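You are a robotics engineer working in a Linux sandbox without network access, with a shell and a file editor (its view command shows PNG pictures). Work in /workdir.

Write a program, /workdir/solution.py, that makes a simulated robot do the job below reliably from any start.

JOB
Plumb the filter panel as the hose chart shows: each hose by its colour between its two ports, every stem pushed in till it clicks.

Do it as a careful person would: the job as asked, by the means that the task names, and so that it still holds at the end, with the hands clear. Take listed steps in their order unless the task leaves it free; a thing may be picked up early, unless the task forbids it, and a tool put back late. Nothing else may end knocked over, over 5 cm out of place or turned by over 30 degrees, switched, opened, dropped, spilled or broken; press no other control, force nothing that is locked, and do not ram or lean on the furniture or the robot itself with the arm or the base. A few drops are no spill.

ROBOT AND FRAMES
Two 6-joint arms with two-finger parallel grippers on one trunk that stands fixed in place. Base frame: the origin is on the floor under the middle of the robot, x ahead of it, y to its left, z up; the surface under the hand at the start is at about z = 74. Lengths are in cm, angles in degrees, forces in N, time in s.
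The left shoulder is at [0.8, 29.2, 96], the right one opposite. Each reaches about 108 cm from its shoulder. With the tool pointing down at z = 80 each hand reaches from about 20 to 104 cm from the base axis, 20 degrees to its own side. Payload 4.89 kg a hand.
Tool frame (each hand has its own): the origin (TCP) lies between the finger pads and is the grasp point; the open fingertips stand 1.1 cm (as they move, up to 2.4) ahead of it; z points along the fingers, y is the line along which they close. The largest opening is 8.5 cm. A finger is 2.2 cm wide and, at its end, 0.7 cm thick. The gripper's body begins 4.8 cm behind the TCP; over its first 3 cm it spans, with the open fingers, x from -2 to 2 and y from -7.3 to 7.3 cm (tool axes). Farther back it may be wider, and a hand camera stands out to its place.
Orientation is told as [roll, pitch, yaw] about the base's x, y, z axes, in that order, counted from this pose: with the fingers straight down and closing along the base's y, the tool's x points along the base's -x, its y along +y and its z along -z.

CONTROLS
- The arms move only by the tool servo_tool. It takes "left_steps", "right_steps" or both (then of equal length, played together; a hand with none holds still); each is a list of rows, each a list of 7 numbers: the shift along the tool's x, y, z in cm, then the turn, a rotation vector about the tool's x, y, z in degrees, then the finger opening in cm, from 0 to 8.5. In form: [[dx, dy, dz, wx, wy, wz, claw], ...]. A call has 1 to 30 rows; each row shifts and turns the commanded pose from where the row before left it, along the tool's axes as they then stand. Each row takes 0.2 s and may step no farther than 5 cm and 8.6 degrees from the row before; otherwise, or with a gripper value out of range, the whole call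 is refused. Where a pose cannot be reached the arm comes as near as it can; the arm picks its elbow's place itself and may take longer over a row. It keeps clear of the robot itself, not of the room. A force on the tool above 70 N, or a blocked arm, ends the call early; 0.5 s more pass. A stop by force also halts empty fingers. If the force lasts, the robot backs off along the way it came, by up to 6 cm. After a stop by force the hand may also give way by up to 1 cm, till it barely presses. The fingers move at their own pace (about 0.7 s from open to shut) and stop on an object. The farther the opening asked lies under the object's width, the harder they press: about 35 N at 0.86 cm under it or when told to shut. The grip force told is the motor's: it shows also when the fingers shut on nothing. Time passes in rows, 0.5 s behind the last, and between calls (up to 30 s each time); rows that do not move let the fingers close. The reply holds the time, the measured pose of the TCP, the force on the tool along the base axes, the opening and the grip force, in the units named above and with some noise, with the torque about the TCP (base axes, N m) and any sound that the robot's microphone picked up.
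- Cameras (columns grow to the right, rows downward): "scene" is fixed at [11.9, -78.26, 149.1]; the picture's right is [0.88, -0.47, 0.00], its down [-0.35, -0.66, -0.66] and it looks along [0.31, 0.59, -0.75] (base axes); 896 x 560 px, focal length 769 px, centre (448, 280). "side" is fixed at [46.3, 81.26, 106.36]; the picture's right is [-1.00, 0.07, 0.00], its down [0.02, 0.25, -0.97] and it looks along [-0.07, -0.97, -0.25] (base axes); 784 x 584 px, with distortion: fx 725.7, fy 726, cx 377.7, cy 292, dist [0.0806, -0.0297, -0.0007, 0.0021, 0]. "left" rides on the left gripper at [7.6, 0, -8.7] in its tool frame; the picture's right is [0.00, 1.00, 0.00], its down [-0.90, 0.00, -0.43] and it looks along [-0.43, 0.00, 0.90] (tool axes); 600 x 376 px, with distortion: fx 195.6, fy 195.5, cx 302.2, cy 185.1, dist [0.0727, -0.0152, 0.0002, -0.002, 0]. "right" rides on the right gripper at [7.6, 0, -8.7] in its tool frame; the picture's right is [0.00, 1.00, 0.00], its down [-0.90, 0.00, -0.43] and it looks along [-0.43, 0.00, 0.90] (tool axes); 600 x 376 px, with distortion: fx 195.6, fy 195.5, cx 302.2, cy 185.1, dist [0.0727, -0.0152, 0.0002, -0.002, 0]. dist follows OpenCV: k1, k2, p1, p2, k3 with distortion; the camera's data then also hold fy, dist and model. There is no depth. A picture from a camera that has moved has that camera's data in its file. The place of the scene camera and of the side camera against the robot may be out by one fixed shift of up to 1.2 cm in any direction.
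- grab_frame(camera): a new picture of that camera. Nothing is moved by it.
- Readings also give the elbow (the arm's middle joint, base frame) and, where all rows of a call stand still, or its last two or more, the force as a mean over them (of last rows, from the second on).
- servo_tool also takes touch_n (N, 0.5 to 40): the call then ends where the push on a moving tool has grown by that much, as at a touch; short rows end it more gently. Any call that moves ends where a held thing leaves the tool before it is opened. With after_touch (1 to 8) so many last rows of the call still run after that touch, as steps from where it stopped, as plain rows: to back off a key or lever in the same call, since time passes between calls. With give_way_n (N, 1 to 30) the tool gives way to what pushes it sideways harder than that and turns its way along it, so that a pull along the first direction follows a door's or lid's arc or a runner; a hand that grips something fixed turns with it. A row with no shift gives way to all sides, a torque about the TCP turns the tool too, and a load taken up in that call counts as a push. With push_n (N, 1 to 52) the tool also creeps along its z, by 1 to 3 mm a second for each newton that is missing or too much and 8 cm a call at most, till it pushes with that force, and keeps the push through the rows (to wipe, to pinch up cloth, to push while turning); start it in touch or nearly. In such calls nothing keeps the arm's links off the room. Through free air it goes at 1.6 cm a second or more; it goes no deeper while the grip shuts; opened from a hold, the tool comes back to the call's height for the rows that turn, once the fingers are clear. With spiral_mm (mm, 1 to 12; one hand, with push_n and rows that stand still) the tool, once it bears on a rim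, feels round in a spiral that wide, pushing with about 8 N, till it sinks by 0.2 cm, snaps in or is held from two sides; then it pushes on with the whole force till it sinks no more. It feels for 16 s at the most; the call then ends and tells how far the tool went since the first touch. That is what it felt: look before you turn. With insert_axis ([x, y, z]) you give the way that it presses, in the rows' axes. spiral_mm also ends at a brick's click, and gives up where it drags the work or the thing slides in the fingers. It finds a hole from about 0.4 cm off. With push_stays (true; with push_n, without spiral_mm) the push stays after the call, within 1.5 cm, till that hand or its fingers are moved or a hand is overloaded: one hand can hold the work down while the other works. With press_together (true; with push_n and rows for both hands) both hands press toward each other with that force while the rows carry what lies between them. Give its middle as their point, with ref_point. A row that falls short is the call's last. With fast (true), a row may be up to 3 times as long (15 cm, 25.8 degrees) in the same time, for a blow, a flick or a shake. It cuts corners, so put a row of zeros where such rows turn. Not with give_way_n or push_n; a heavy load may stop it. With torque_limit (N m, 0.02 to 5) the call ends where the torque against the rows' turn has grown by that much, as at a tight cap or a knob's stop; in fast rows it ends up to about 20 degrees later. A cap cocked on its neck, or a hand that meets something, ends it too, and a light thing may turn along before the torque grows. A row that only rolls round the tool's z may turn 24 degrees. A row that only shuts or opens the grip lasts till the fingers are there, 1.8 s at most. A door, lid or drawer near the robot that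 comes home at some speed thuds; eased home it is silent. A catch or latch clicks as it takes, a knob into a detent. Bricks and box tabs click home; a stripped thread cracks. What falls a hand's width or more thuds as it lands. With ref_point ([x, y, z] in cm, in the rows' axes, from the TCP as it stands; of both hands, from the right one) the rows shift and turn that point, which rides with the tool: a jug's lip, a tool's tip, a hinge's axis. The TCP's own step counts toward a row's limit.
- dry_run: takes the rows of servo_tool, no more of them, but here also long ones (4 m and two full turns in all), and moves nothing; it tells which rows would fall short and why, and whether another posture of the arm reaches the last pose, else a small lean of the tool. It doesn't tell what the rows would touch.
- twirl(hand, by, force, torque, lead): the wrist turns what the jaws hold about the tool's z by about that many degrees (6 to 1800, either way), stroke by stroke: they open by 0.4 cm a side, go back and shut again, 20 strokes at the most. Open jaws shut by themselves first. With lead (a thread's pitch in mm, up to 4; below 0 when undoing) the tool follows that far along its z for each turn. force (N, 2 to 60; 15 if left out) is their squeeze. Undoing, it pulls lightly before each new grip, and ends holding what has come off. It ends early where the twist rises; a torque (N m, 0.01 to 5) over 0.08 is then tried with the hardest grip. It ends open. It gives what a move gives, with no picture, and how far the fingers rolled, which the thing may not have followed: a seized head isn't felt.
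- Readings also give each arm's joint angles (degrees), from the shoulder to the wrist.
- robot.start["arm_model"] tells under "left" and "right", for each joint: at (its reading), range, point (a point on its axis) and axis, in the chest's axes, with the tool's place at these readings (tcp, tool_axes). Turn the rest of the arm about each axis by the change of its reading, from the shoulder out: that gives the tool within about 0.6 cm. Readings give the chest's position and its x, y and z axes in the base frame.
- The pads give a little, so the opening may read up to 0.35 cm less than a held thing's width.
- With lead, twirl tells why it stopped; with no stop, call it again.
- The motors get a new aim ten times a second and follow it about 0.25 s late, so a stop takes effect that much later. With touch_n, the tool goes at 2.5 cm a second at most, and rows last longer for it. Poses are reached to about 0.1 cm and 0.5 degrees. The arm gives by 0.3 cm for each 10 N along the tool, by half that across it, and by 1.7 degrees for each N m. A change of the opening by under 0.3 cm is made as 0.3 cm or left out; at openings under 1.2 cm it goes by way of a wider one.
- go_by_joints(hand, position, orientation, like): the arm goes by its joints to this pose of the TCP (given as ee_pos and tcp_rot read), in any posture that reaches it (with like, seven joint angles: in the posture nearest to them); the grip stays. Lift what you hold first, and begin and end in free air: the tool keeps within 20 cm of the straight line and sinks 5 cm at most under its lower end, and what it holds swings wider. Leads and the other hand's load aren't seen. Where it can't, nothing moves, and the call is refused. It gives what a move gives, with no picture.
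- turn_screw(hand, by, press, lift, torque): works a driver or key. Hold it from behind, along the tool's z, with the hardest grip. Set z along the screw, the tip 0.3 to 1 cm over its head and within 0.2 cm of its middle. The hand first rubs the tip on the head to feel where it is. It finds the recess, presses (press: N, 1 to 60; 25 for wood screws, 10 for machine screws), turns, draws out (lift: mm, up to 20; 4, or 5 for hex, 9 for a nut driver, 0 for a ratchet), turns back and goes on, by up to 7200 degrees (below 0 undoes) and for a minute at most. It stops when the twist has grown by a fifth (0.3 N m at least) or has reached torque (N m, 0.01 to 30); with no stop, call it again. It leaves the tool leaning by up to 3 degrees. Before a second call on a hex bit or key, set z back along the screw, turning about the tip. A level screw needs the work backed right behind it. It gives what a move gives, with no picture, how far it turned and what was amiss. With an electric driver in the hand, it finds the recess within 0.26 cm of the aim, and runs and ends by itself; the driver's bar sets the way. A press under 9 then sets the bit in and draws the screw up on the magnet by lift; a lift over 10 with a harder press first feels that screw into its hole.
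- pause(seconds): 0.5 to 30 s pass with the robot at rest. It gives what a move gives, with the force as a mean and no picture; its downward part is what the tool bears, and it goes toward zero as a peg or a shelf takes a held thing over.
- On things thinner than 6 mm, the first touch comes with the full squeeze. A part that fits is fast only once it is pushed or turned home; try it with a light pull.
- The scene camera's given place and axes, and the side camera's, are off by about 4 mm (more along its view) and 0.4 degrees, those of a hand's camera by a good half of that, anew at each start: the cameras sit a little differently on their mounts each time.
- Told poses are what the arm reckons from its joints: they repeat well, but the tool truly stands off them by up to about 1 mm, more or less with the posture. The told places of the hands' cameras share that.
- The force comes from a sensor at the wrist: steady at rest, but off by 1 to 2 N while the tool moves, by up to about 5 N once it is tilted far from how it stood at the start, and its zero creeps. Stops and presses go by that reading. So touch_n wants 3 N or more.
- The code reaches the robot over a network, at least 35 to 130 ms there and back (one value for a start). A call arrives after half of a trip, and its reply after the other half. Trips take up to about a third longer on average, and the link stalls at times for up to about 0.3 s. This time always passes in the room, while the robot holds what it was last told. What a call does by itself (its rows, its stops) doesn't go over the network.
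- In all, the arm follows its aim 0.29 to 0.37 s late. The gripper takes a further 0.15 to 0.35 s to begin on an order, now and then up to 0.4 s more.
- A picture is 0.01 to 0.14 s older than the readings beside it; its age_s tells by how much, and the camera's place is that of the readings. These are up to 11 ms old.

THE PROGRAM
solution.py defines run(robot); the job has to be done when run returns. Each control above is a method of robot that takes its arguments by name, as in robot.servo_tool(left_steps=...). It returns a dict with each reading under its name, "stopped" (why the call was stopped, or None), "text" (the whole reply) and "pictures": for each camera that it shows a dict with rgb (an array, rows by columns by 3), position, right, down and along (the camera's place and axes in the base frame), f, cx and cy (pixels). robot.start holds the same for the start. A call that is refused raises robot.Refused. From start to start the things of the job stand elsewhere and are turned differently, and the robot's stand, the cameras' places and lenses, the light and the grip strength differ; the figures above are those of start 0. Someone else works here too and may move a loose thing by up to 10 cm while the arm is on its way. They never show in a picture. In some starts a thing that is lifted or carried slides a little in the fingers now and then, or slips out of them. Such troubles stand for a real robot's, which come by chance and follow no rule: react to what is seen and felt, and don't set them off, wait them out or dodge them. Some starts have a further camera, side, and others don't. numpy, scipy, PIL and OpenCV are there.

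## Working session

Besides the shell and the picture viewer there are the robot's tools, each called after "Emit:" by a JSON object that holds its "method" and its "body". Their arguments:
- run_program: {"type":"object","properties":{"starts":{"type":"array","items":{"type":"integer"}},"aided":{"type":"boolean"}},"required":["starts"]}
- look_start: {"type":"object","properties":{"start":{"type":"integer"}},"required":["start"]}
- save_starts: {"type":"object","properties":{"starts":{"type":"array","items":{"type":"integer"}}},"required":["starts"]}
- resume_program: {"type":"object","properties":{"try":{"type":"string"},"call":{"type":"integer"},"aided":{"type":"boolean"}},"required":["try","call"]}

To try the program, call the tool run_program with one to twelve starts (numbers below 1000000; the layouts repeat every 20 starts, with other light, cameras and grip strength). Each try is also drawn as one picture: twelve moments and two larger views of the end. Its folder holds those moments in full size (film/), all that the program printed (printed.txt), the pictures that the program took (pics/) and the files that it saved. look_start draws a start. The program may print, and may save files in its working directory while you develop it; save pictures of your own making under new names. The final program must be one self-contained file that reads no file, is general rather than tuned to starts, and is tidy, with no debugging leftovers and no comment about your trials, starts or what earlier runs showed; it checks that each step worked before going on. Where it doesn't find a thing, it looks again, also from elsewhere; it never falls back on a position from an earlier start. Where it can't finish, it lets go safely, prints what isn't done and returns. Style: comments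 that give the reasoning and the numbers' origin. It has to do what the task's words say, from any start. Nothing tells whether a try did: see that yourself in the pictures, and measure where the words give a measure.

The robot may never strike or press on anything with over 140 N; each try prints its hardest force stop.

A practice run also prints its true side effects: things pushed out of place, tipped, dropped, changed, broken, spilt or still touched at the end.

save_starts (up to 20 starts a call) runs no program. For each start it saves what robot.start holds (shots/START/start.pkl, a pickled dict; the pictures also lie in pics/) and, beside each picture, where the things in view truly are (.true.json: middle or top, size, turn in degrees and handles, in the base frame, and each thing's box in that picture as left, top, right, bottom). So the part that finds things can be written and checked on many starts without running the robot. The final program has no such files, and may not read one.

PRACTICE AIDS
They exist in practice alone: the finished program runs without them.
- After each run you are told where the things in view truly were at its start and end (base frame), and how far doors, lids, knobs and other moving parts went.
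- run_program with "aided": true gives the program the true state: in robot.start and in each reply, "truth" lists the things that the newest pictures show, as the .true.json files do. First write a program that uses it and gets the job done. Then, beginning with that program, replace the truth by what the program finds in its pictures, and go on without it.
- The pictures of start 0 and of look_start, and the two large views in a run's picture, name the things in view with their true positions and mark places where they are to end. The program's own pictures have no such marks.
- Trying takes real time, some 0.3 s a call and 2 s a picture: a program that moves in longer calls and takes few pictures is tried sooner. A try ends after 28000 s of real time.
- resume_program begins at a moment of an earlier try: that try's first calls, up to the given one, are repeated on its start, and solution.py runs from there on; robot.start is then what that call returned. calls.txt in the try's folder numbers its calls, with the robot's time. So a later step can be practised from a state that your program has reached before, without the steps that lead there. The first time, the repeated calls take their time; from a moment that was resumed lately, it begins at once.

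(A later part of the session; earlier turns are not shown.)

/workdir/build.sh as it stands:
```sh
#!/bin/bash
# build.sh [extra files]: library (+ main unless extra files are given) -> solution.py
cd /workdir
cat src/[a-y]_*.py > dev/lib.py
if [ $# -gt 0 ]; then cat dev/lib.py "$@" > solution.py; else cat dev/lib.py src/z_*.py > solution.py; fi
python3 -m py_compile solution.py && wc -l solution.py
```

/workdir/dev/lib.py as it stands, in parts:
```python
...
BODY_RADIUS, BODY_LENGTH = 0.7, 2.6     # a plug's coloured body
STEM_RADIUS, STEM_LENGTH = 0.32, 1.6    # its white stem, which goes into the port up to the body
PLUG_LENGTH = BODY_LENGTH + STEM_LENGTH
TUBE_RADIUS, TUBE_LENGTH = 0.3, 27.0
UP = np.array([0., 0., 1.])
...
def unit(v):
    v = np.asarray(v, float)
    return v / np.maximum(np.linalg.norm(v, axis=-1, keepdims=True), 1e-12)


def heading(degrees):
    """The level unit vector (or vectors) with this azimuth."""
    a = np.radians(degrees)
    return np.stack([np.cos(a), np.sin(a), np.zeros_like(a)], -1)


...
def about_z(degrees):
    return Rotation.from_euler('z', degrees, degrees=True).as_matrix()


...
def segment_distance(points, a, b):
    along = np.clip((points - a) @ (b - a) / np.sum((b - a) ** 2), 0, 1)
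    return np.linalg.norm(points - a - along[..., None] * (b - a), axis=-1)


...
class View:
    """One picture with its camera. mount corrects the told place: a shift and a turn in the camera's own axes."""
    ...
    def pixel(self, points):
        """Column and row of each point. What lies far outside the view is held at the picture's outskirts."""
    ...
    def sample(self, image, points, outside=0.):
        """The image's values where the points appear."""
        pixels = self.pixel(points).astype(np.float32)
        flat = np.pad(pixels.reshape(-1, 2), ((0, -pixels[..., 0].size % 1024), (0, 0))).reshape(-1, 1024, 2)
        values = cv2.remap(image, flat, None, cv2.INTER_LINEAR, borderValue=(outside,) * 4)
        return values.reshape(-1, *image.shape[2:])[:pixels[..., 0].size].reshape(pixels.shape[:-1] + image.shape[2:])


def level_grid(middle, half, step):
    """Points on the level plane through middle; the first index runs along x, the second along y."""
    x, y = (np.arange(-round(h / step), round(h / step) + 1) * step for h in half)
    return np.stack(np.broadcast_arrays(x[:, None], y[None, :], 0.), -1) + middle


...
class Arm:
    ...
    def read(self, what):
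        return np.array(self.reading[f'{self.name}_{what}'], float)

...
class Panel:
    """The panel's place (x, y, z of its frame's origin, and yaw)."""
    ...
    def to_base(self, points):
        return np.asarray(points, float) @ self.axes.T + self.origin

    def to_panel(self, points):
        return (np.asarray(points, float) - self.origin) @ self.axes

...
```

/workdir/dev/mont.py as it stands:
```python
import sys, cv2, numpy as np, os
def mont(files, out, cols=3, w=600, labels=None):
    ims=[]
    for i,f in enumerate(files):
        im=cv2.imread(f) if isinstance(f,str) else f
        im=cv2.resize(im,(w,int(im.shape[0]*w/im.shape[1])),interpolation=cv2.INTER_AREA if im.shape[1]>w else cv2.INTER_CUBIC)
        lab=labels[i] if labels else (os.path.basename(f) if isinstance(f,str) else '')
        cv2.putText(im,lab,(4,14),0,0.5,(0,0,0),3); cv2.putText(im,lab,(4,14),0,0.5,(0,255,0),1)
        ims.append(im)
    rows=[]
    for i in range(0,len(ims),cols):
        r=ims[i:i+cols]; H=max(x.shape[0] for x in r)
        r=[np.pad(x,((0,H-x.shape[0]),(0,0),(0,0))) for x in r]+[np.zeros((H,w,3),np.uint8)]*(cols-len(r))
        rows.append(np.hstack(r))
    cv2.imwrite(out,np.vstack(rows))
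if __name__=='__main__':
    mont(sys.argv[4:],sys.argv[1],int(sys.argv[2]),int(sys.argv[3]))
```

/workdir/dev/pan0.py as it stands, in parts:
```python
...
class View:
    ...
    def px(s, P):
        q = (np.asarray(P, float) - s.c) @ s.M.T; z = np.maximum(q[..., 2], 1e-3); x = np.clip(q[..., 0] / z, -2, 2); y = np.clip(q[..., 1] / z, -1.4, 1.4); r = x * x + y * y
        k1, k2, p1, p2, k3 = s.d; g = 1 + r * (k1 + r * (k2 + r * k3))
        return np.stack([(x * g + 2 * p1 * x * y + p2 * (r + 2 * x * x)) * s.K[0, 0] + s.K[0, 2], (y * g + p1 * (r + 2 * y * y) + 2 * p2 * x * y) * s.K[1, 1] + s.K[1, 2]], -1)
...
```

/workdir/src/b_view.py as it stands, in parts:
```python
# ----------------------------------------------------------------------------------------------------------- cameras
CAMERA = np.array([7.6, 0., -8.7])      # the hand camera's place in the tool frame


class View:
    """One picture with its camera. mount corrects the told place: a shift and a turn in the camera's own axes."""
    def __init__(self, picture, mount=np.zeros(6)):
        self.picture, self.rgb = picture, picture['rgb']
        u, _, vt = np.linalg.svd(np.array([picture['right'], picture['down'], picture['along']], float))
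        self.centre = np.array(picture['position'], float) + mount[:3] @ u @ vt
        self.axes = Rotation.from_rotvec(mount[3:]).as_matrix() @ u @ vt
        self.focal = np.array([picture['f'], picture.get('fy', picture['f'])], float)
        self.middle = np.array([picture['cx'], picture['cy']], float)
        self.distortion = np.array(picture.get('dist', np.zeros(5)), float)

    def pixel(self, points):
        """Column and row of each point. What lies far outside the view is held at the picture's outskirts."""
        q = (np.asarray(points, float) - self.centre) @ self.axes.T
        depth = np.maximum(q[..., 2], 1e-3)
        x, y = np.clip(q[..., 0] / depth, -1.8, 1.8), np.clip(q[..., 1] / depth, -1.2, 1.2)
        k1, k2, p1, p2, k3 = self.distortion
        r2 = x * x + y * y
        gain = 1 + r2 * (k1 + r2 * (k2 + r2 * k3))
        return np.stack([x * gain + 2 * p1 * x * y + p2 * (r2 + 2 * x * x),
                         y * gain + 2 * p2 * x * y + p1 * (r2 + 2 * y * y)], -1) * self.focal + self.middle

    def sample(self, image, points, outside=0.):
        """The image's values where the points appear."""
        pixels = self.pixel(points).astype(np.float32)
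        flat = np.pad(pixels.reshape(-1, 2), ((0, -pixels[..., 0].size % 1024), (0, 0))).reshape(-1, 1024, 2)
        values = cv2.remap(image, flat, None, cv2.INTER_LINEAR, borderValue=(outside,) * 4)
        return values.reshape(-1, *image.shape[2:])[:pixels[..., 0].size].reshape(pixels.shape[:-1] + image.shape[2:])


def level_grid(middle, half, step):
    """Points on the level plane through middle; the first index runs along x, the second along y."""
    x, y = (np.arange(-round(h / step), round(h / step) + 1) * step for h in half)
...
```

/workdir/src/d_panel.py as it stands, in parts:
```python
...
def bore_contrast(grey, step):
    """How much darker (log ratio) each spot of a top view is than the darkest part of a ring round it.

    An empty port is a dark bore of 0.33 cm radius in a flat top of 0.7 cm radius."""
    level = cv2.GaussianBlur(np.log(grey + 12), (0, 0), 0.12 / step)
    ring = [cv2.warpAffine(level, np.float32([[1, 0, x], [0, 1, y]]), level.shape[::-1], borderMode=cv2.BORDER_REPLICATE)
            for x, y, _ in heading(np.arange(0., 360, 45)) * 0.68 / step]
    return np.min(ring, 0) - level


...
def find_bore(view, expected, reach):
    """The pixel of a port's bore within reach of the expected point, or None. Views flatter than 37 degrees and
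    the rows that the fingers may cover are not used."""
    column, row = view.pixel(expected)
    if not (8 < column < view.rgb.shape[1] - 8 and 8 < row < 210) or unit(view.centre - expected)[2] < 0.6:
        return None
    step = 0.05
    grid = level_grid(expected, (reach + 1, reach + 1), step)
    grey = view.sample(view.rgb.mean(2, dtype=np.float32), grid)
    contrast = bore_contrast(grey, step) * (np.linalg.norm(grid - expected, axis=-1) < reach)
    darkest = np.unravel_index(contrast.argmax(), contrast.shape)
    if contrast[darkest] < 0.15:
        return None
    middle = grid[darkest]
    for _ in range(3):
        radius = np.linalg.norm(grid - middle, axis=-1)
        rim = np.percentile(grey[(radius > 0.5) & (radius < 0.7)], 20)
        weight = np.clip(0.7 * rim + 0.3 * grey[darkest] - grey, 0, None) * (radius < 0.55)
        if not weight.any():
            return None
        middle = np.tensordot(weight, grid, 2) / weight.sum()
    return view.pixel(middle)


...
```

```bash
cd /workdir
cat > dev/data.py <<'EOF'
from lib import *
import pickle, json, glob, time
from mont import mont
def load(i):
    d = pickle.load(open(f'/workdir/runs/{"011" if i < 10 else "012"}_start{i}/S.pkl', 'rb'))
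    d['panel'] = Panel(np.r_[d['left']['place'][:2], 81.25, d['left']['place'][3]])
    for h in ('left', 'right'):
        d[h]['views'] = [View(p, d[h]['mount']) for p in d[h]['survey']]; d[h]['cviews'] = [View(p, d[h]['mount']) for p in d[h]['cal']]
    d['view'] = View(d['first'], d['left']['mount'])
    return d
def top(im): return np.ascontiguousarray(im[::-1, ::-1, ::-1])
def fake(d):
    class Rb: start = d['start']
    return Rb
EOF
cd dev; cat > t6.py <<'EOF'
from data import *
ims=[]
for i in range(20):
    d=load(i); P=d['panel']; g=P.to_base(level_grid([12,0,-7.25],(38,62),0.26))
    im=d['view'].sample(d['view'].rgb,g)
    for h in ('left','right'):
        v=d[h]['views'][0]; a=v.sample(v.rgb,g); px=v.pixel(g); m=(px[...,1]<215)&(px[...,1]>1)&(px[...,0]>1)&(px[...,0]<598)&(np.abs(P.to_panel(g)[...,1])>22)
        im[m]=a[m]
    im=top(im)
    for x in (20,30): cv2.line(im,(0,int((50-x)/0.26)),(999,int((50-x)/0.26)),(0,255,0),1)
    for y in (-20,20): cv2.line(im,(int((62-y)/0.26),0),(int((62-y)/0.26),150),(0,255,0),1)
    ims.append(im)
mont(ims,'../v/a.png',4,477,[str(i) for i in range(20)])
EOF
python3 t6.py
```

```text
(no output)
```

View /workdir/v/a.png

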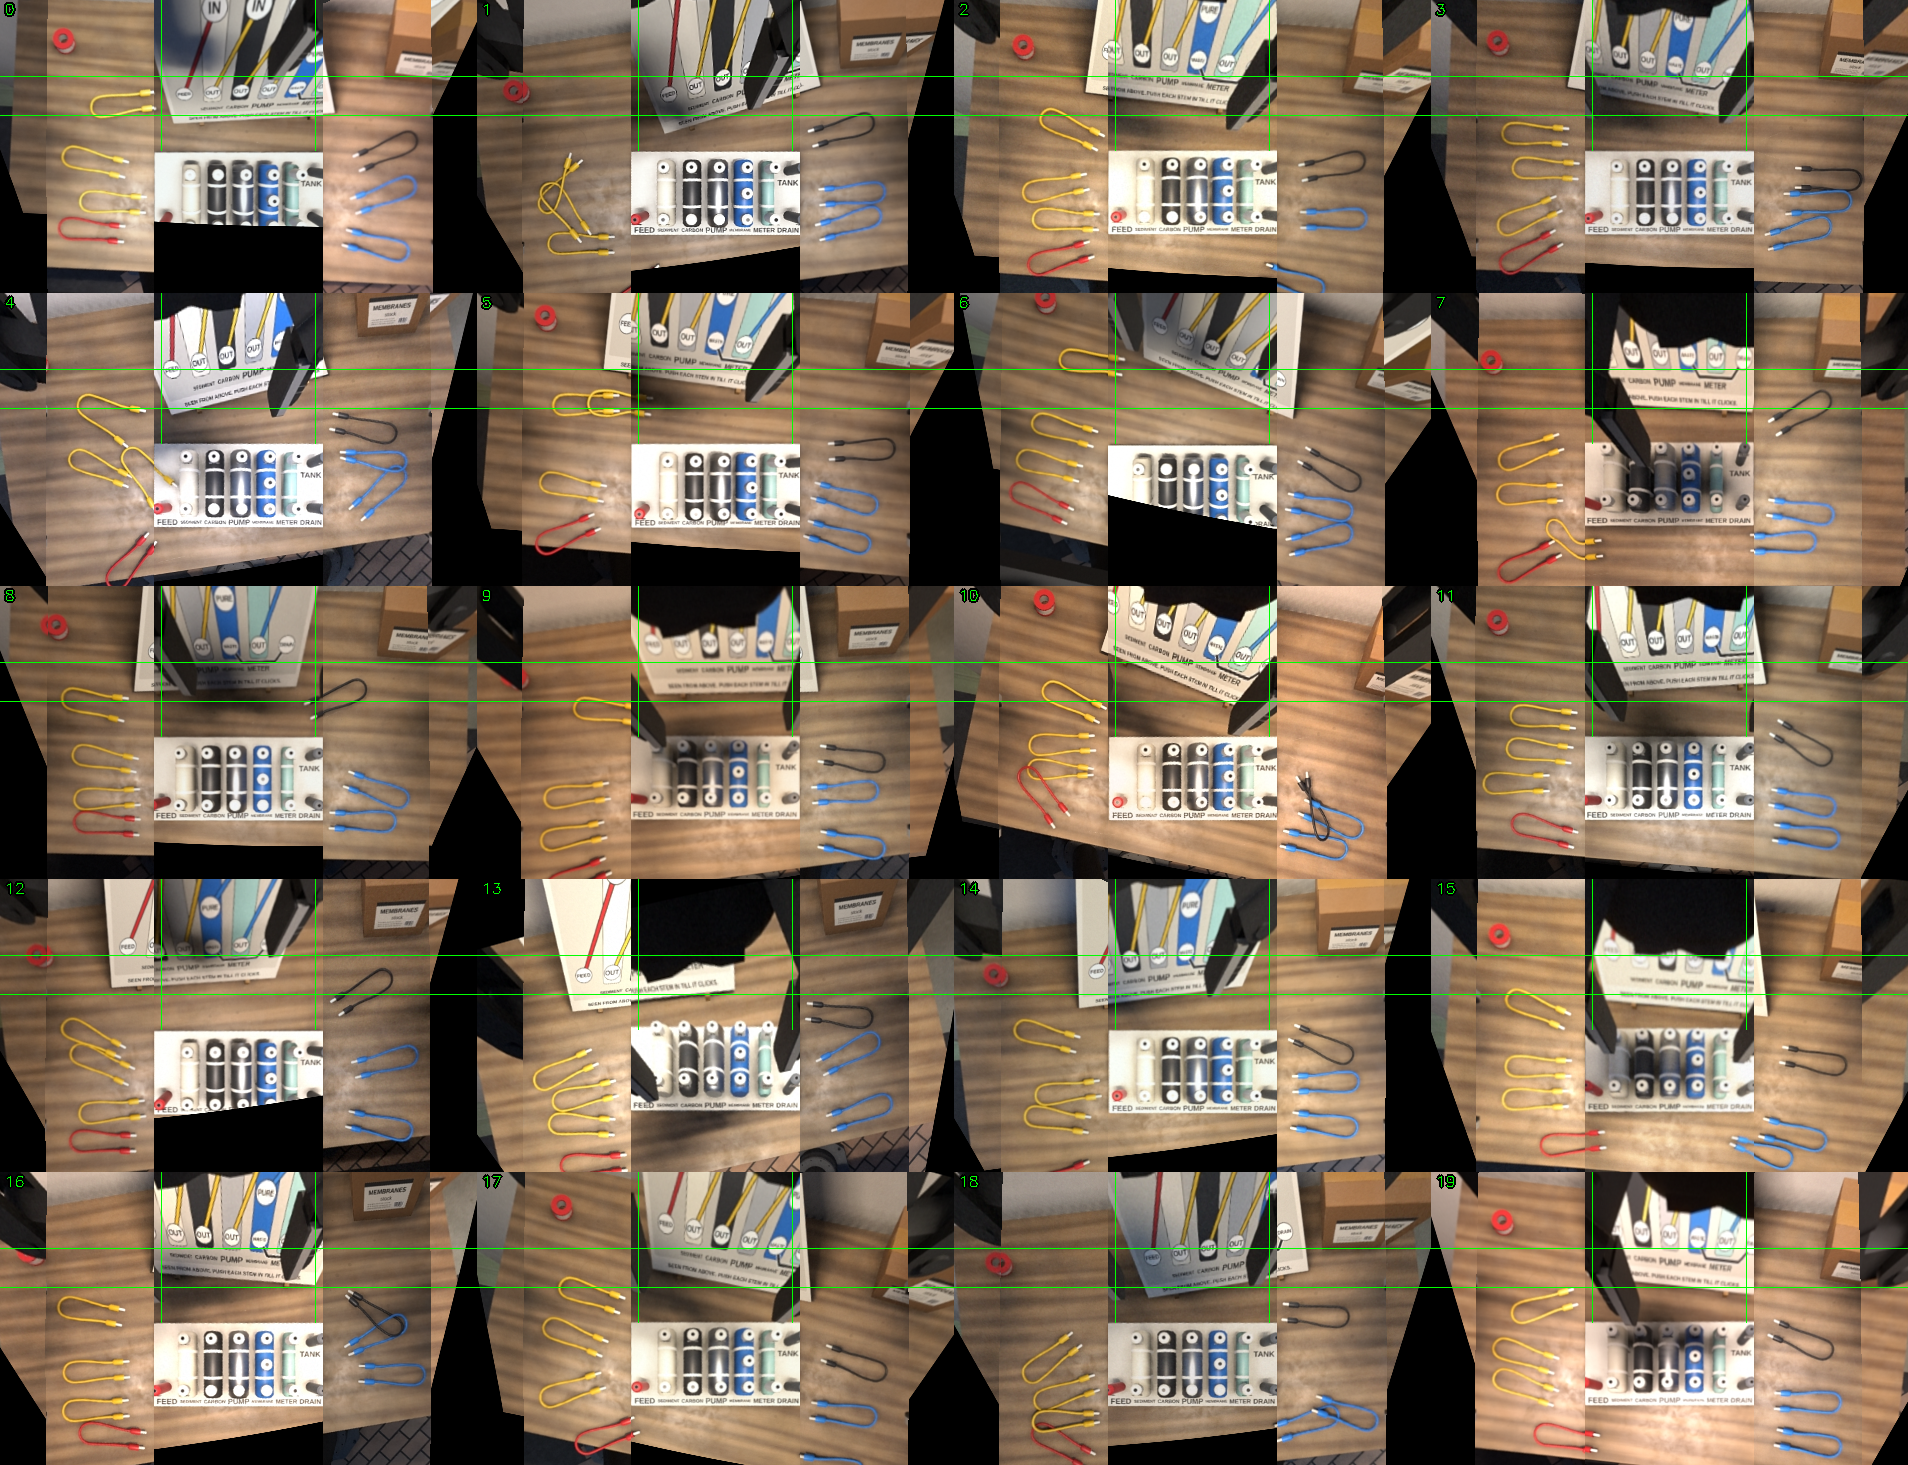

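```bash
cd /workdir/dev; cat > t7.py <<'EOF'
from data import *
d=load(11)
ims=[np.ascontiguousarray(d['start']['pictures']['scene']['rgb'][...,::-1]), np.ascontiguousarray(d['left']['cviews'][0].rgb[...,::-1]), np.ascontiguousarray(d['right']['cviews'][0].rgb[...,::-1])]
H=560
out=np.hstack([ims[0], np.vstack([ims[1],ims[2]])[:560] if False else np.pad(ims[1],((0,184),(0,0),(0,0))), ])
cv2.imwrite('../v/a.png',out)
EOF
python3 t7.py
```

```text
(no output)
```

View /workdir/v/a.png

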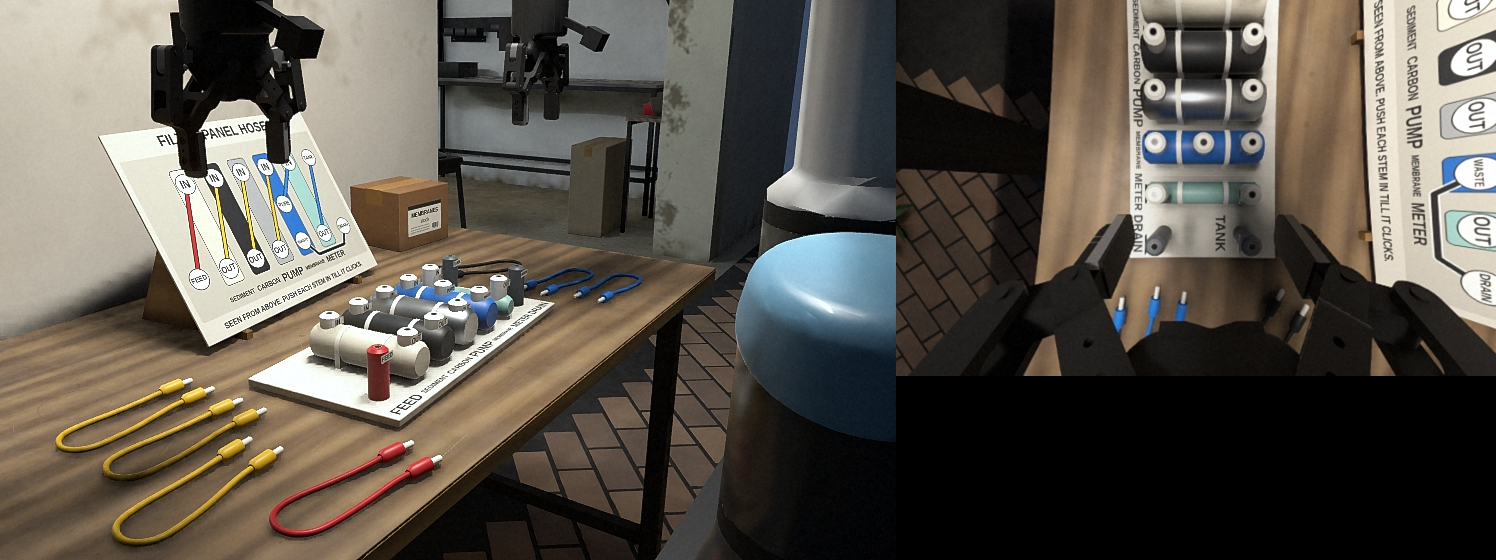

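```bash
cd /workdir/dev; cat > t7.py <<'EOF'
from data import *
d=load(11); S=View(d['start']['pictures']['scene']); V=d['left']['cviews'][0]; P=d['panel']
def pt(x,u,v):
    R=about_z(x[3]); t=np.radians(x[4]); u=np.asarray(u,float)[...,None]; v=np.asarray(v,float)[...,None]
    return x[:3]+u*R[:,1]+v*(R[:,0]*np.sin(t)+UP*np.cos(t))
def res(x):
    W,H=x[5:7]
    a=V.pixel(pt(x,np.linspace(-20,10,50),0*np.ones(50))); 
    return np.r_[S.pixel(pt(x,W/2,H))-(100,137),S.pixel(pt(x,W/2,0))-(208,345),S.pixel(pt(x,-W/2,0))-(377,263),V.pixel(pt(x,-W/2,0))-(480,286), np.interp(0,a[::-1,1],a[::-1,0])-468]
r=least_squares(res,[82,4,75,0,30,42,28]); x=r.x; print(x.round(2),r.fun.round(1))
U,Vv=np.meshgrid(np.arange(24,-24,-0.05),np.arange(32,-2,-0.05)); g=pt(x,U,Vv)
ims=[np.ascontiguousarray(v.sample(v.rgb,g)[...,::-1]) for v in (S,V,d['left']['cviews'][2],d['view'])]
for im in ims:
    for u in range(-20,21,5): cv2.line(im,(int((24-u)/.05),0),(int((24-u)/.05),999),(0,255,0),1)
    for v in range(0,31,5): cv2.line(im,(0,int((32-v)/.05)),(999,int((32-v)/.05)),(0,255,0),1)
mont(ims,'../v/a.png',2,900)
EOF
python3 t7.py
```

```text
[82.65  2.88 76.1   8.49 29.49 42.06 29.33] [ 0.   0.   0.2  0.3  0.1 -0.3 -0.1 -0.1  0.2]
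```

View /workdir/v/a.png

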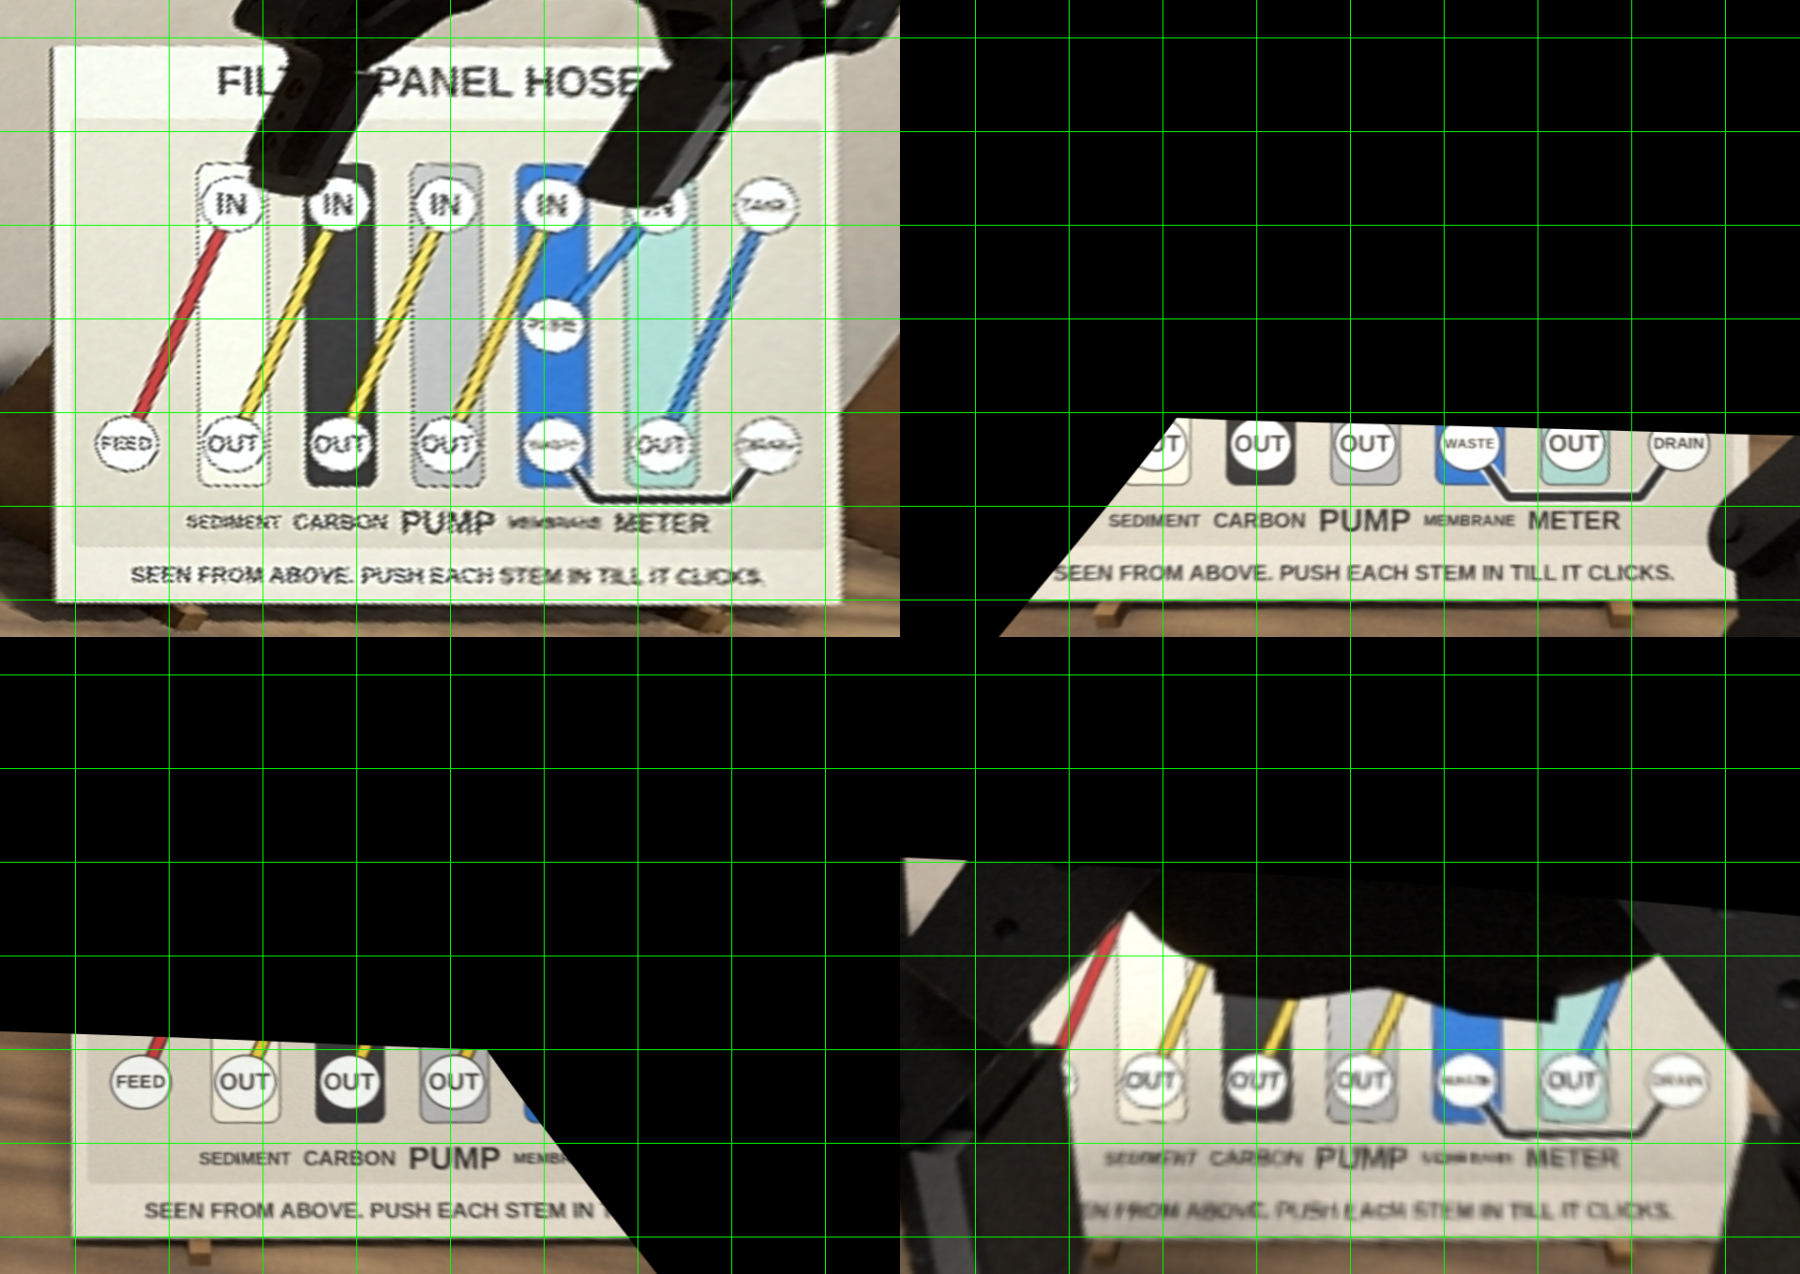

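```bash
cd /workdir/dev; cat > t8.py <<'EOF'
from data import *
np.set_printoptions(linewidth=200,suppress=True)
for i in range(0,20):
    d=load(i); P=d['panel']; T=json.load(open(glob.glob(f'../shots/{i}/pics/*left.true.json')[0]))['things']
    row=[]
    for h,cols in (('left',('red','yellow')),('right',('blue',))):
        v=d[h]['cviews'][1]; im=v.rgb.astype(np.float32)
        g=P.to_base(level_grid([0,0,-6.25],(8,20),0.5)); s=v.sample(im,g).reshape(-1,3); s=s[(s.min(1)>100)&(s.max(1)<250)]; w=np.median(s,0)
        row.append(f'W{w.round().astype(int)}')
        v=d[h]['views'][1]; im=v.rgb.astype(np.float32)
        row.append(f'T{np.median(im[60:200,150:450].reshape(-1,3),0).astype(int)}')
        for c in cols:
            C=np.array([t['centre'] for t in T if t['name']==c+' hose plug'])
            s=np.concatenate([v.sample(v.rgb.astype(np.float32),C) for v in d[h]['views'][:2]]); s=s[s.sum(1)>0]
            row.append(f'{c[0]}{np.median(s,0).astype(int)}' if len(s) else '-')
    print(i,*row)
EOF
python3 t8.py
```

```text
0 W[203 203 195] T[168 140 107] r[238  97  97] y[253 247 135] W[187 174 170] T[167 136 116] b[114 177 248]
1 W[190 186 181] T[148 123  96] r[161  38  41] y[235 193  66] W[186 188 184] T[128 112  98] b[ 88 157 247]
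2 W[195 185 163] T[155 119  82] r[227  72  68] y[251 224  97] W[192 184 168] T[148 122  95] b[ 95 154 223]
3 W[195 190 181] T[149 116  86] r[217  81  81] y[239 199  78] W[190 179 165] T[147 119  95] b[ 99 159 229]
4 W[184 181 183] T[149 122 100] r[214  71  77] y[254 229  98] W[197 190 184] T[137 115  99] b[ 91 164 249]
5 W[204 194 182] T[157 121  91] r[215  64  64] y[254 223 100] W[187 176 164] T[131 110  90] b[ 91 147 216]
6 W[187 182 170] T[136 106  83] r[214  72  70] y[239 188  45] W[190 180 171] T[141 117  98] b[107 170 252]
7 W[198 177 161] T[169 125  89] r[232  79  74] y[255 219  91] W[158 153 148] T[167 139 113] b[104 181 252]
8 W[200 192 177] T[141 108  76] r[223  97  93] y[232 195  82] W[208 202 187] T[138 115  94] b[ 90 157 235]
9 W[201 181 156] T[182 135  92] r[225  67  61] y[255 218  93] W[206 205 191] T[137 117  94] b[103 172 252]
10 W[199 183 160] T[148 105  76] r[245  94  85] y[254 220  98] W[191 171 153] T[175 133 101] b[145 195 246]
11 W[199 197 186] T[130 103  77] r[232 114 111] y[238 207  83] W[182 185 177] T[150 130 109] b[ 99 174 253]
12 W[204 194 182] T[155 122  91] r[219  84  82] y[245 207  91] W[198 195 186] T[127 107  89] b[ 73 134 214]
13 W[174 170 161] T[221 180 133] r[243  92  88] y[255 253 141] W[170 162 153] T[125 105  88] b[ 73 137 218]
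14 W[214 213 194] T[165 133  95] r[219  88  81] y[244 213 104] W[188 179 159] T[150 125  98] b[105 182 251]
15 W[203 192 172] T[180 141  99] r[255 156 142] y[254 249 146] W[216 204 180] T[170 137 102] b[114 180 248]
16 W[194 180 165] T[156 119  87] r[251 113 106] y[254 211  81] W[205 200 188] T[107  91  75] b[ 71 133 208]
17 W[189 181 163] T[178 139  99] r[253 130 121] y[255 226  88] W[205 193 174] T[136 109  84] b[ 97 150 218]
18 W[195 188 174] T[133 105  77] r[210  91  87] y[235 196  83] W[186 174 163] T[152 125 100] b[ 93 161 243]
19 W[198 181 168] T[196 148 110] r[249 103 100] y[255 248 138] W[192 180 169] T[189 153 126] b[ 96 167 246]
```

```bash
cd /workdir/src
python3 - <<'EOF'
s=open('b_view.py').read()
s=s.replace('''        self.distortion = np.array(picture.get('dist', np.zeros(5)), float)
''','''        self.distortion = np.array(picture.get('dist', np.zeros(5)), float)
        self.maps = {}

    def tint(self, colour):
        """How strongly each pixel shows the colour, scaled so that a hose or stem stands about 1 above the table.

        The hues are differences of channels over the brightest one, which neither shade nor exposure changes much."""
        if colour not in self.maps:
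            r, g, b = self.rgb.astype(np.float32).transpose(2, 0, 1)
            top = np.maximum(np.maximum(r, g), b) + 25
            self.maps[colour] = {
                'red': lambda: np.clip((r - g - np.abs(g - b)) / top / 0.5, 0, 1.2),
                'yellow': lambda: np.clip((np.minimum(r, g) - b - np.abs(r - g) / 2) / top / 0.35, 0.1, 1.3),
                'blue': lambda: np.clip((b - r) / top / 0.6, -0.25, 1.2),
                'black': lambda: -np.log(top) / 0.75,
                'white': lambda: np.log(np.minimum(np.minimum(r, g), b) + 25) / 0.7}[colour]()
        return self.maps[colour]

    def shows(self, points, last_row=FINGER_ROW):
        """Whether the points lie in the picture, above the fingers."""
        column, row = np.moveaxis(self.pixel(points), -1, 0)
        return (column > 5) & (column < self.rgb.shape[1] - 6) & (row > 5) & (row < last_row)
''')
s=s.replace('''in the tool frame

''','''in the tool frame
FINGER_ROW = 210                        # the fingers never reach above this row of its picture

''',1)
s=s.replace('''    def sample(self, image, points, outside=0.):''','''    def sample(self, image, points):''').replace("borderValue=(outside,) * 4","borderMode=cv2.BORDER_REPLICATE")
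open('b_view.py','w').write(s)
s=open('d_panel.py').read()
s=s.replace('''    column, row = view.pixel(expected)
    if not (8 < column < view.rgb.shape[1] - 8 and 8 < row < 210) or unit(view.centre - expected)[2] < 0.6:''','''    if not view.shows(expected) or unit(view.centre - expected)[2] < 0.6:''')
open('d_panel.py','w').write(s)
EOF
cat > f_plugs.py <<'EOF'

# ---------------------------------------------------------------------------------------------------- finding plugs
class Plug:
    """A plug's middle and its axis, which points toward the stem's tip."""

    def __init__(self, colour, middle, axis, score=0.):
        self.colour, self.middle, self.axis, self.score = colour, np.array(middle, float), unit(axis), score
        self.tip, self.root = self.middle + self.axis * PLUG_LENGTH / 2, self.middle - self.axis * PLUG_LENGTH / 2
        self.body = self.root + self.axis * BODY_LENGTH / 2


# A plug's outline as points: place along the axis from its middle, place across it, the outward direction along and
# across, the radius of the round end that an oblique view adds there, and the part that the point belongs to.
SIDES, ENDS, TUBE, STEM, COLLAR = range(5)
SHOULDER = PLUG_LENGTH / 2 - STEM_LENGTH
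OUTLINE = np.array(
    [(s, side * BODY_RADIUS, 0, side, 0, SIDES) for s in (-1.75, -1.3, -0.8, -0.3, 0.15) for side in (-1, 1)]
    + [(s, side * 0.45, out, 0, 0.45, ENDS) for s, out in ((SHOULDER, 1), (-PLUG_LENGTH / 2, -1)) for side in (-1, 1)]
    + [(s, side * TUBE_RADIUS, 0, side, 0, TUBE) for s in (-2.7, -3.2) for side in (-1, 1)]
    + [(s, side * STEM_RADIUS, 0, side, 0, STEM) for s in (1.2, 1.7) for side in (-1, 1)]
    + [(PLUG_LENGTH / 2, 0, 1, 0, 0.25, STEM), (SHOULDER, 0, -1, 0, -0.2, COLLAR)])


def outline_contrast(views, colour, middles, axes, gap, last_row=FINGER_ROW):
    """For each guess of a plug's pose, the mean step in tint across each part of its outline, over the views that
    show it. The tint is sampled this gap inside and outside the edge."""
    along, across, out_along, out_across, rim, part = OUTLINE.T
    weights = (part[:, None] == np.arange(5)) / np.bincount(part.astype(int))
    total, count = np.zeros((len(middles), 5)), np.zeros((len(middles), 1))
    for view in views:
        seen = view.shows(middles + 2 * axes, last_row) & view.shows(middles - 2 * axes, last_row)
        middle, axis = middles[seen, None], axes[seen, None]
        ray = unit(middle - view.centre)
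        sideways = unit(np.cross(axis, ray))
        onward, slant = np.cross(ray, sideways), np.abs(np.sum(axis * ray, -1, keepdims=True))
        edge = middle + along[:, None] * axis + across[:, None] * sideways + (rim * out_along)[:, None] * slant * onward
        outward = gap * (out_along[:, None] * onward + out_across[:, None] * sideways)
        if seen.any():
            pairs = np.stack([edge - outward, edge + outward])
            inside, outside = np.concatenate([view.sample(view.tint(colour), pairs[:, :, part < STEM]),
                                              view.sample(view.tint('white'), pairs[:, :, part >= STEM])], 2)
            total[seen] += (inside - outside) @ weights
            count[seen] += 1
    return total / np.maximum(count, 1)


def plug_likeness(contrast):
    """Near 0.7 for a plug in plain view. It is low unless body, collar and tube are all there."""
    needed = np.minimum(np.minimum(contrast[:, SIDES], 1.5 * contrast[:, COLLAR]), 2.5 * contrast[:, TUBE])
    return 0.5 * needed + contrast @ [0.15, 0.1, 0.05, 0.15, 0.05]


def fit_plug(views, guess, shift, turn, penalty=None, last_row=FINGER_ROW):
    """Move a plug to where its outline fits the views best (cross-entropy search from coarse edges to fine ones).

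    shift and turn are the spreads of the search along and about the base's axes; penalty weighs unlikely poses."""
    random = np.random.default_rng(0)
    mean, spread = np.zeros(6), np.diag(np.r_[np.ones(3) * shift, np.ones(3) * np.radians(turn)] ** 2)
    for gap in np.r_[np.full(3, 0.32), np.linspace(0.3, 0.13, 9)]:
        guesses = random.multivariate_normal(mean, spread, 220)
        middles, axes = guess.middle + guesses[:, :3], Rotation.from_rotvec(guesses[:, 3:]).apply(guess.axis)
        score = outline_contrast(views, guess.colour, middles, axes, gap, last_row) @ [1, 0.3, 0.25, 0.4, 0.15]
        best = guesses[np.argsort(score - (penalty(middles, axes) if penalty else 0))[-30:]]
        mean, spread = best.mean(0), 0.25 * spread + np.cov(best.T)
    middle, axis = guess.middle + mean[:3], Rotation.from_rotvec(mean[3:]).apply(guess.axis)
    score = plug_likeness(outline_contrast(views, guess.colour, middle[None], axis[None], 0.32, last_row))[0]
    return Plug(guess.colour, middle, axis, score)


def thick_spots(views, colour, places, most):
    """Those of the places where the views agree on a patch of the colour that is as thick as a plug's body."""
    total, count = np.zeros(len(places)), np.zeros(len(places))
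    for view in views:
        width = 2 * BODY_RADIUS * view.focal[0] / np.median(np.linalg.norm(places - view.centre, axis=1))
        tint = view.tint(colour)
        core = cv2.erode(cv2.GaussianBlur(tint, (0, 0), width / 8), np.ones((max(int(width / 3), 1),) * 2))
        patch = core - cv2.morphologyEx(core, cv2.MORPH_OPEN, np.ones((int(2.2 * width) | 1,) * 2))
        seen = view.shows(places)
        total += seen * np.minimum(view.sample(patch, places), 0.9)
        count += seen
    strength = total / np.maximum(count, 1)
    best = np.argsort(-strength)[:most]
    return places[best[strength[best] > 0.35]]


def search_plugs(views, colour, places, axes, penalty, most=10):
    """All plugs of a colour whose bodies are at some of the places with about one of the axes, best first."""
    spots = thick_spots(views, colour, places, 3000)
    if len(spots) == 0:
        return []
    axes, bodies = np.tile(axes, (len(spots), 1)), np.repeat(spots, len(axes), 0)
    middles = bodies + axes * STEM_LENGTH / 2
    score = np.concatenate([plug_likeness(outline_contrast(views, colour, middles[i:i + 8000], axes[i:i + 8000], 0.32))
                            for i in range(0, len(axes), 8000)])
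    plugs = []
    for _ in range(most):
        best = score.argmax()
        if score[best] < 0.25:
            break
        plug = fit_plug(views, Plug(colour, middles[best], axes[best]), 0.25, 7, penalty)
        score[np.linalg.norm(bodies - bodies[best], axis=1) < 1] = 0
        score[segment_distance(bodies, plug.root, plug.middle) < 1] = 0
        if plug.score > 0.3 and all(np.linalg.norm(plug.body - other.body) > 1.1 for other in plugs):
            plugs.append(plug)
    return sorted(plugs, key=lambda plug: -plug.score)

EOF
cd /workdir; ./build.sh dev/collect.py; cd dev; cat > t9.py <<'EOF'
from data import *
import sys
np.set_printoptions(linewidth=200,suppress=True)
def lying(table):
    def pen(m,a):
        low=m[:,2]-0.8*a[:,2]-table-0.7
        return 0.1*np.abs(low)+0.5*np.maximum(-low,0)+0.3*np.abs(a[:,2])
    return pen
for i in map(int,sys.argv[1:]):
    d=load(i); P=d['panel']; T=json.load(open(glob.glob(f'../shots/{i}/pics/*left.true.json')[0]))['things']
    for h,sd,cols in (('left',1,('red','yellow')),('right',-1,('blue','black'))):
        V=d[h]['views'][1:]
        g=P.to_base(np.concatenate([level_grid([0,sd*31,z-7.25],(36,20),0.3).reshape(-1,3) for z in (0.7,1.5)]))
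        for c in cols:
            t=time.time(); pl=search_plugs(V,c,g,heading(np.arange(0,360,15.)),lying(P.table)); t=time.time()-t
            C=np.array([t['centre'] for t in T if t['name']==c+' hose plug']).reshape(-1,3); s=''
            for p in pl:
                e=p.middle-C[np.linalg.norm(C-p.middle,axis=1).argmin()] if len(C) else np.ones(3)*9
                s+=f' {p.score:.2f}'+(f'({np.linalg.norm(e[:2]):.1f},{e[2]:.1f})' if np.linalg.norm(e)<1 else '?')
            print(i,c,f'{t:.1f}s',s)
EOF
python3 t9.py 0 1 4 10 13 16 18
```

```text
593 solution.py
0 red 0.6s  1.09(0.1,0.1) 1.07(0.1,0.1) 0.47? 0.46? 0.45? 0.43? 0.40? 0.37? 0.30?
0 yellow 1.1s  1.00(0.1,0.1) 0.99(0.1,0.0) 0.98(0.2,0.1) 0.94(0.1,0.1) 0.94(0.1,0.0) 0.87(0.1,0.1) 0.49? 0.46? 0.41?
0 blue 0.9s  1.15(0.1,0.2) 1.14(0.1,0.2) 1.10? 1.09? 0.38? 0.31? 0.30?
0 black 0.8s  0.95? 0.87? 0.68? 0.53? 0.51? 0.45? 0.41?
1 red 0.5s  1.22(0.3,0.1) 0.78? 0.72? 0.61? 0.61? 0.60?
1 yellow 1.0s  1.13(0.3,-0.0) 1.10(0.2,0.1) 1.09(0.2,0.2) 0.92(0.1,0.1) 0.92(0.2,-0.1) 0.88(0.0,-0.0) 0.67? 0.45? 0.40?
1 blue 0.9s  1.20? 1.20(0.1,-0.2) 1.20(0.1,-0.2) 1.20? 0.49? 0.48? 0.48? 0.47? 0.43?
1 black 0.9s  0.97? 0.95? 0.94? 0.79? 0.62? 0.57? 0.53? 0.39? 0.32?
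4 red 0.7s  1.09(0.1,0.3) 1.06(0.1,0.3) 0.73? 0.67? 0.59? 0.50? 0.48? 0.47? 0.38?
4 yellow 1.4s  1.16(0.1,0.0) 1.13(0.1,-0.0) 1.05(0.1,0.1) 1.03? 0.90(0.1,0.0) 0.86(0.2,-0.0) 0.68? 0.60? 0.54?
4 blue 1.1s  1.19(0.0,0.0) 1.18(0.1,-0.0) 1.01? 1.00? 0.71? 0.59? 0.53? 0.43?
4 black 1.1s  0.97? 0.87? 0.78? 0.62? 0.56? 0.48? 0.32?
10 red 0.6s  1.07(0.0,0.1) 1.06(0.1,0.0) 0.52? 0.50? 0.48? 0.47? 0.41? 0.32?
10 yellow 1.3s  1.02(0.2,0.2) 0.99(0.1,0.2) 0.95(0.1,0.1) 0.92(0.1,0.1) 0.87(0.0,0.0) 0.86(0.1,0.1) 0.48? 0.38? 0.36?
10 blue 1.0s  1.20(0.1,-0.1) 1.17(0.1,-0.0) 1.14? 1.10? 0.35? 0.35? 0.32?
10 black 1.2s  0.79? 0.77? 0.75? 0.72? 0.55? 0.35? 0.30?
13 red 0.7s  1.12(0.1,0.2) 1.09(0.1,0.1) 0.50? 0.47? 0.46? 0.41? 0.37?
13 yellow 0.9s  0.97(0.1,0.1) 0.97(0.1,0.2) 0.95(0.1,0.1) 0.95(0.1,0.2) 0.89(0.1,0.1) 0.86(0.0,0.1) 0.73? 0.60?
13 blue 1.0s  1.23? 1.23(0.1,0.1) 1.22? 1.20(0.1,0.1) 0.50? 0.47? 0.46? 0.39?
13 black 0.9s  0.96? 0.91? 0.61? 0.60? 0.53? 0.52? 0.48? 0.38?
16 red 0.9s  1.12(0.1,0.1) 1.10(0.0,0.1) 0.73? 0.62? 0.49? 0.41? 0.37?
16 yellow 1.2s  1.01(0.1,0.1) 1.01(0.1,0.1) 0.98(0.1,0.1) 0.97(0.1,0.1) 0.97(0.1,0.1) 0.96(0.1,0.1) 0.40? 0.40? 0.39? 0.37?
16 blue 0.9s  1.26(0.2,0.0) 1.26? 1.25(0.1,0.0) 1.25? 0.57? 0.54? 0.51? 0.46? 0.46?
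16 black 0.9s  0.80? 0.73? 0.69? 0.61? 0.58? 0.53? 0.52? 0.41? 0.32?
18 red 0.6s  1.12(0.0,0.0) 1.11(0.1,0.0) 0.41?
18 yellow 1.3s  1.01(0.1,0.0) 0.99(0.0,0.0) 0.99(0.0,0.0) 0.99(0.1,0.0) 0.98(0.1,0.1) 0.96(0.0,-0.0) 0.51? 0.48? 0.42?
18 blue 1.0s  1.21? 1.17? 1.14(0.1,0.1) 1.10(0.1,0.0) 0.62? 0.51(0.6,-0.4) 0.51? 0.45? 0.41?
18 black 1.0s  0.87? 0.87? 0.83? 0.73? 0.62? 0.61? 0.53? 0.51?
```

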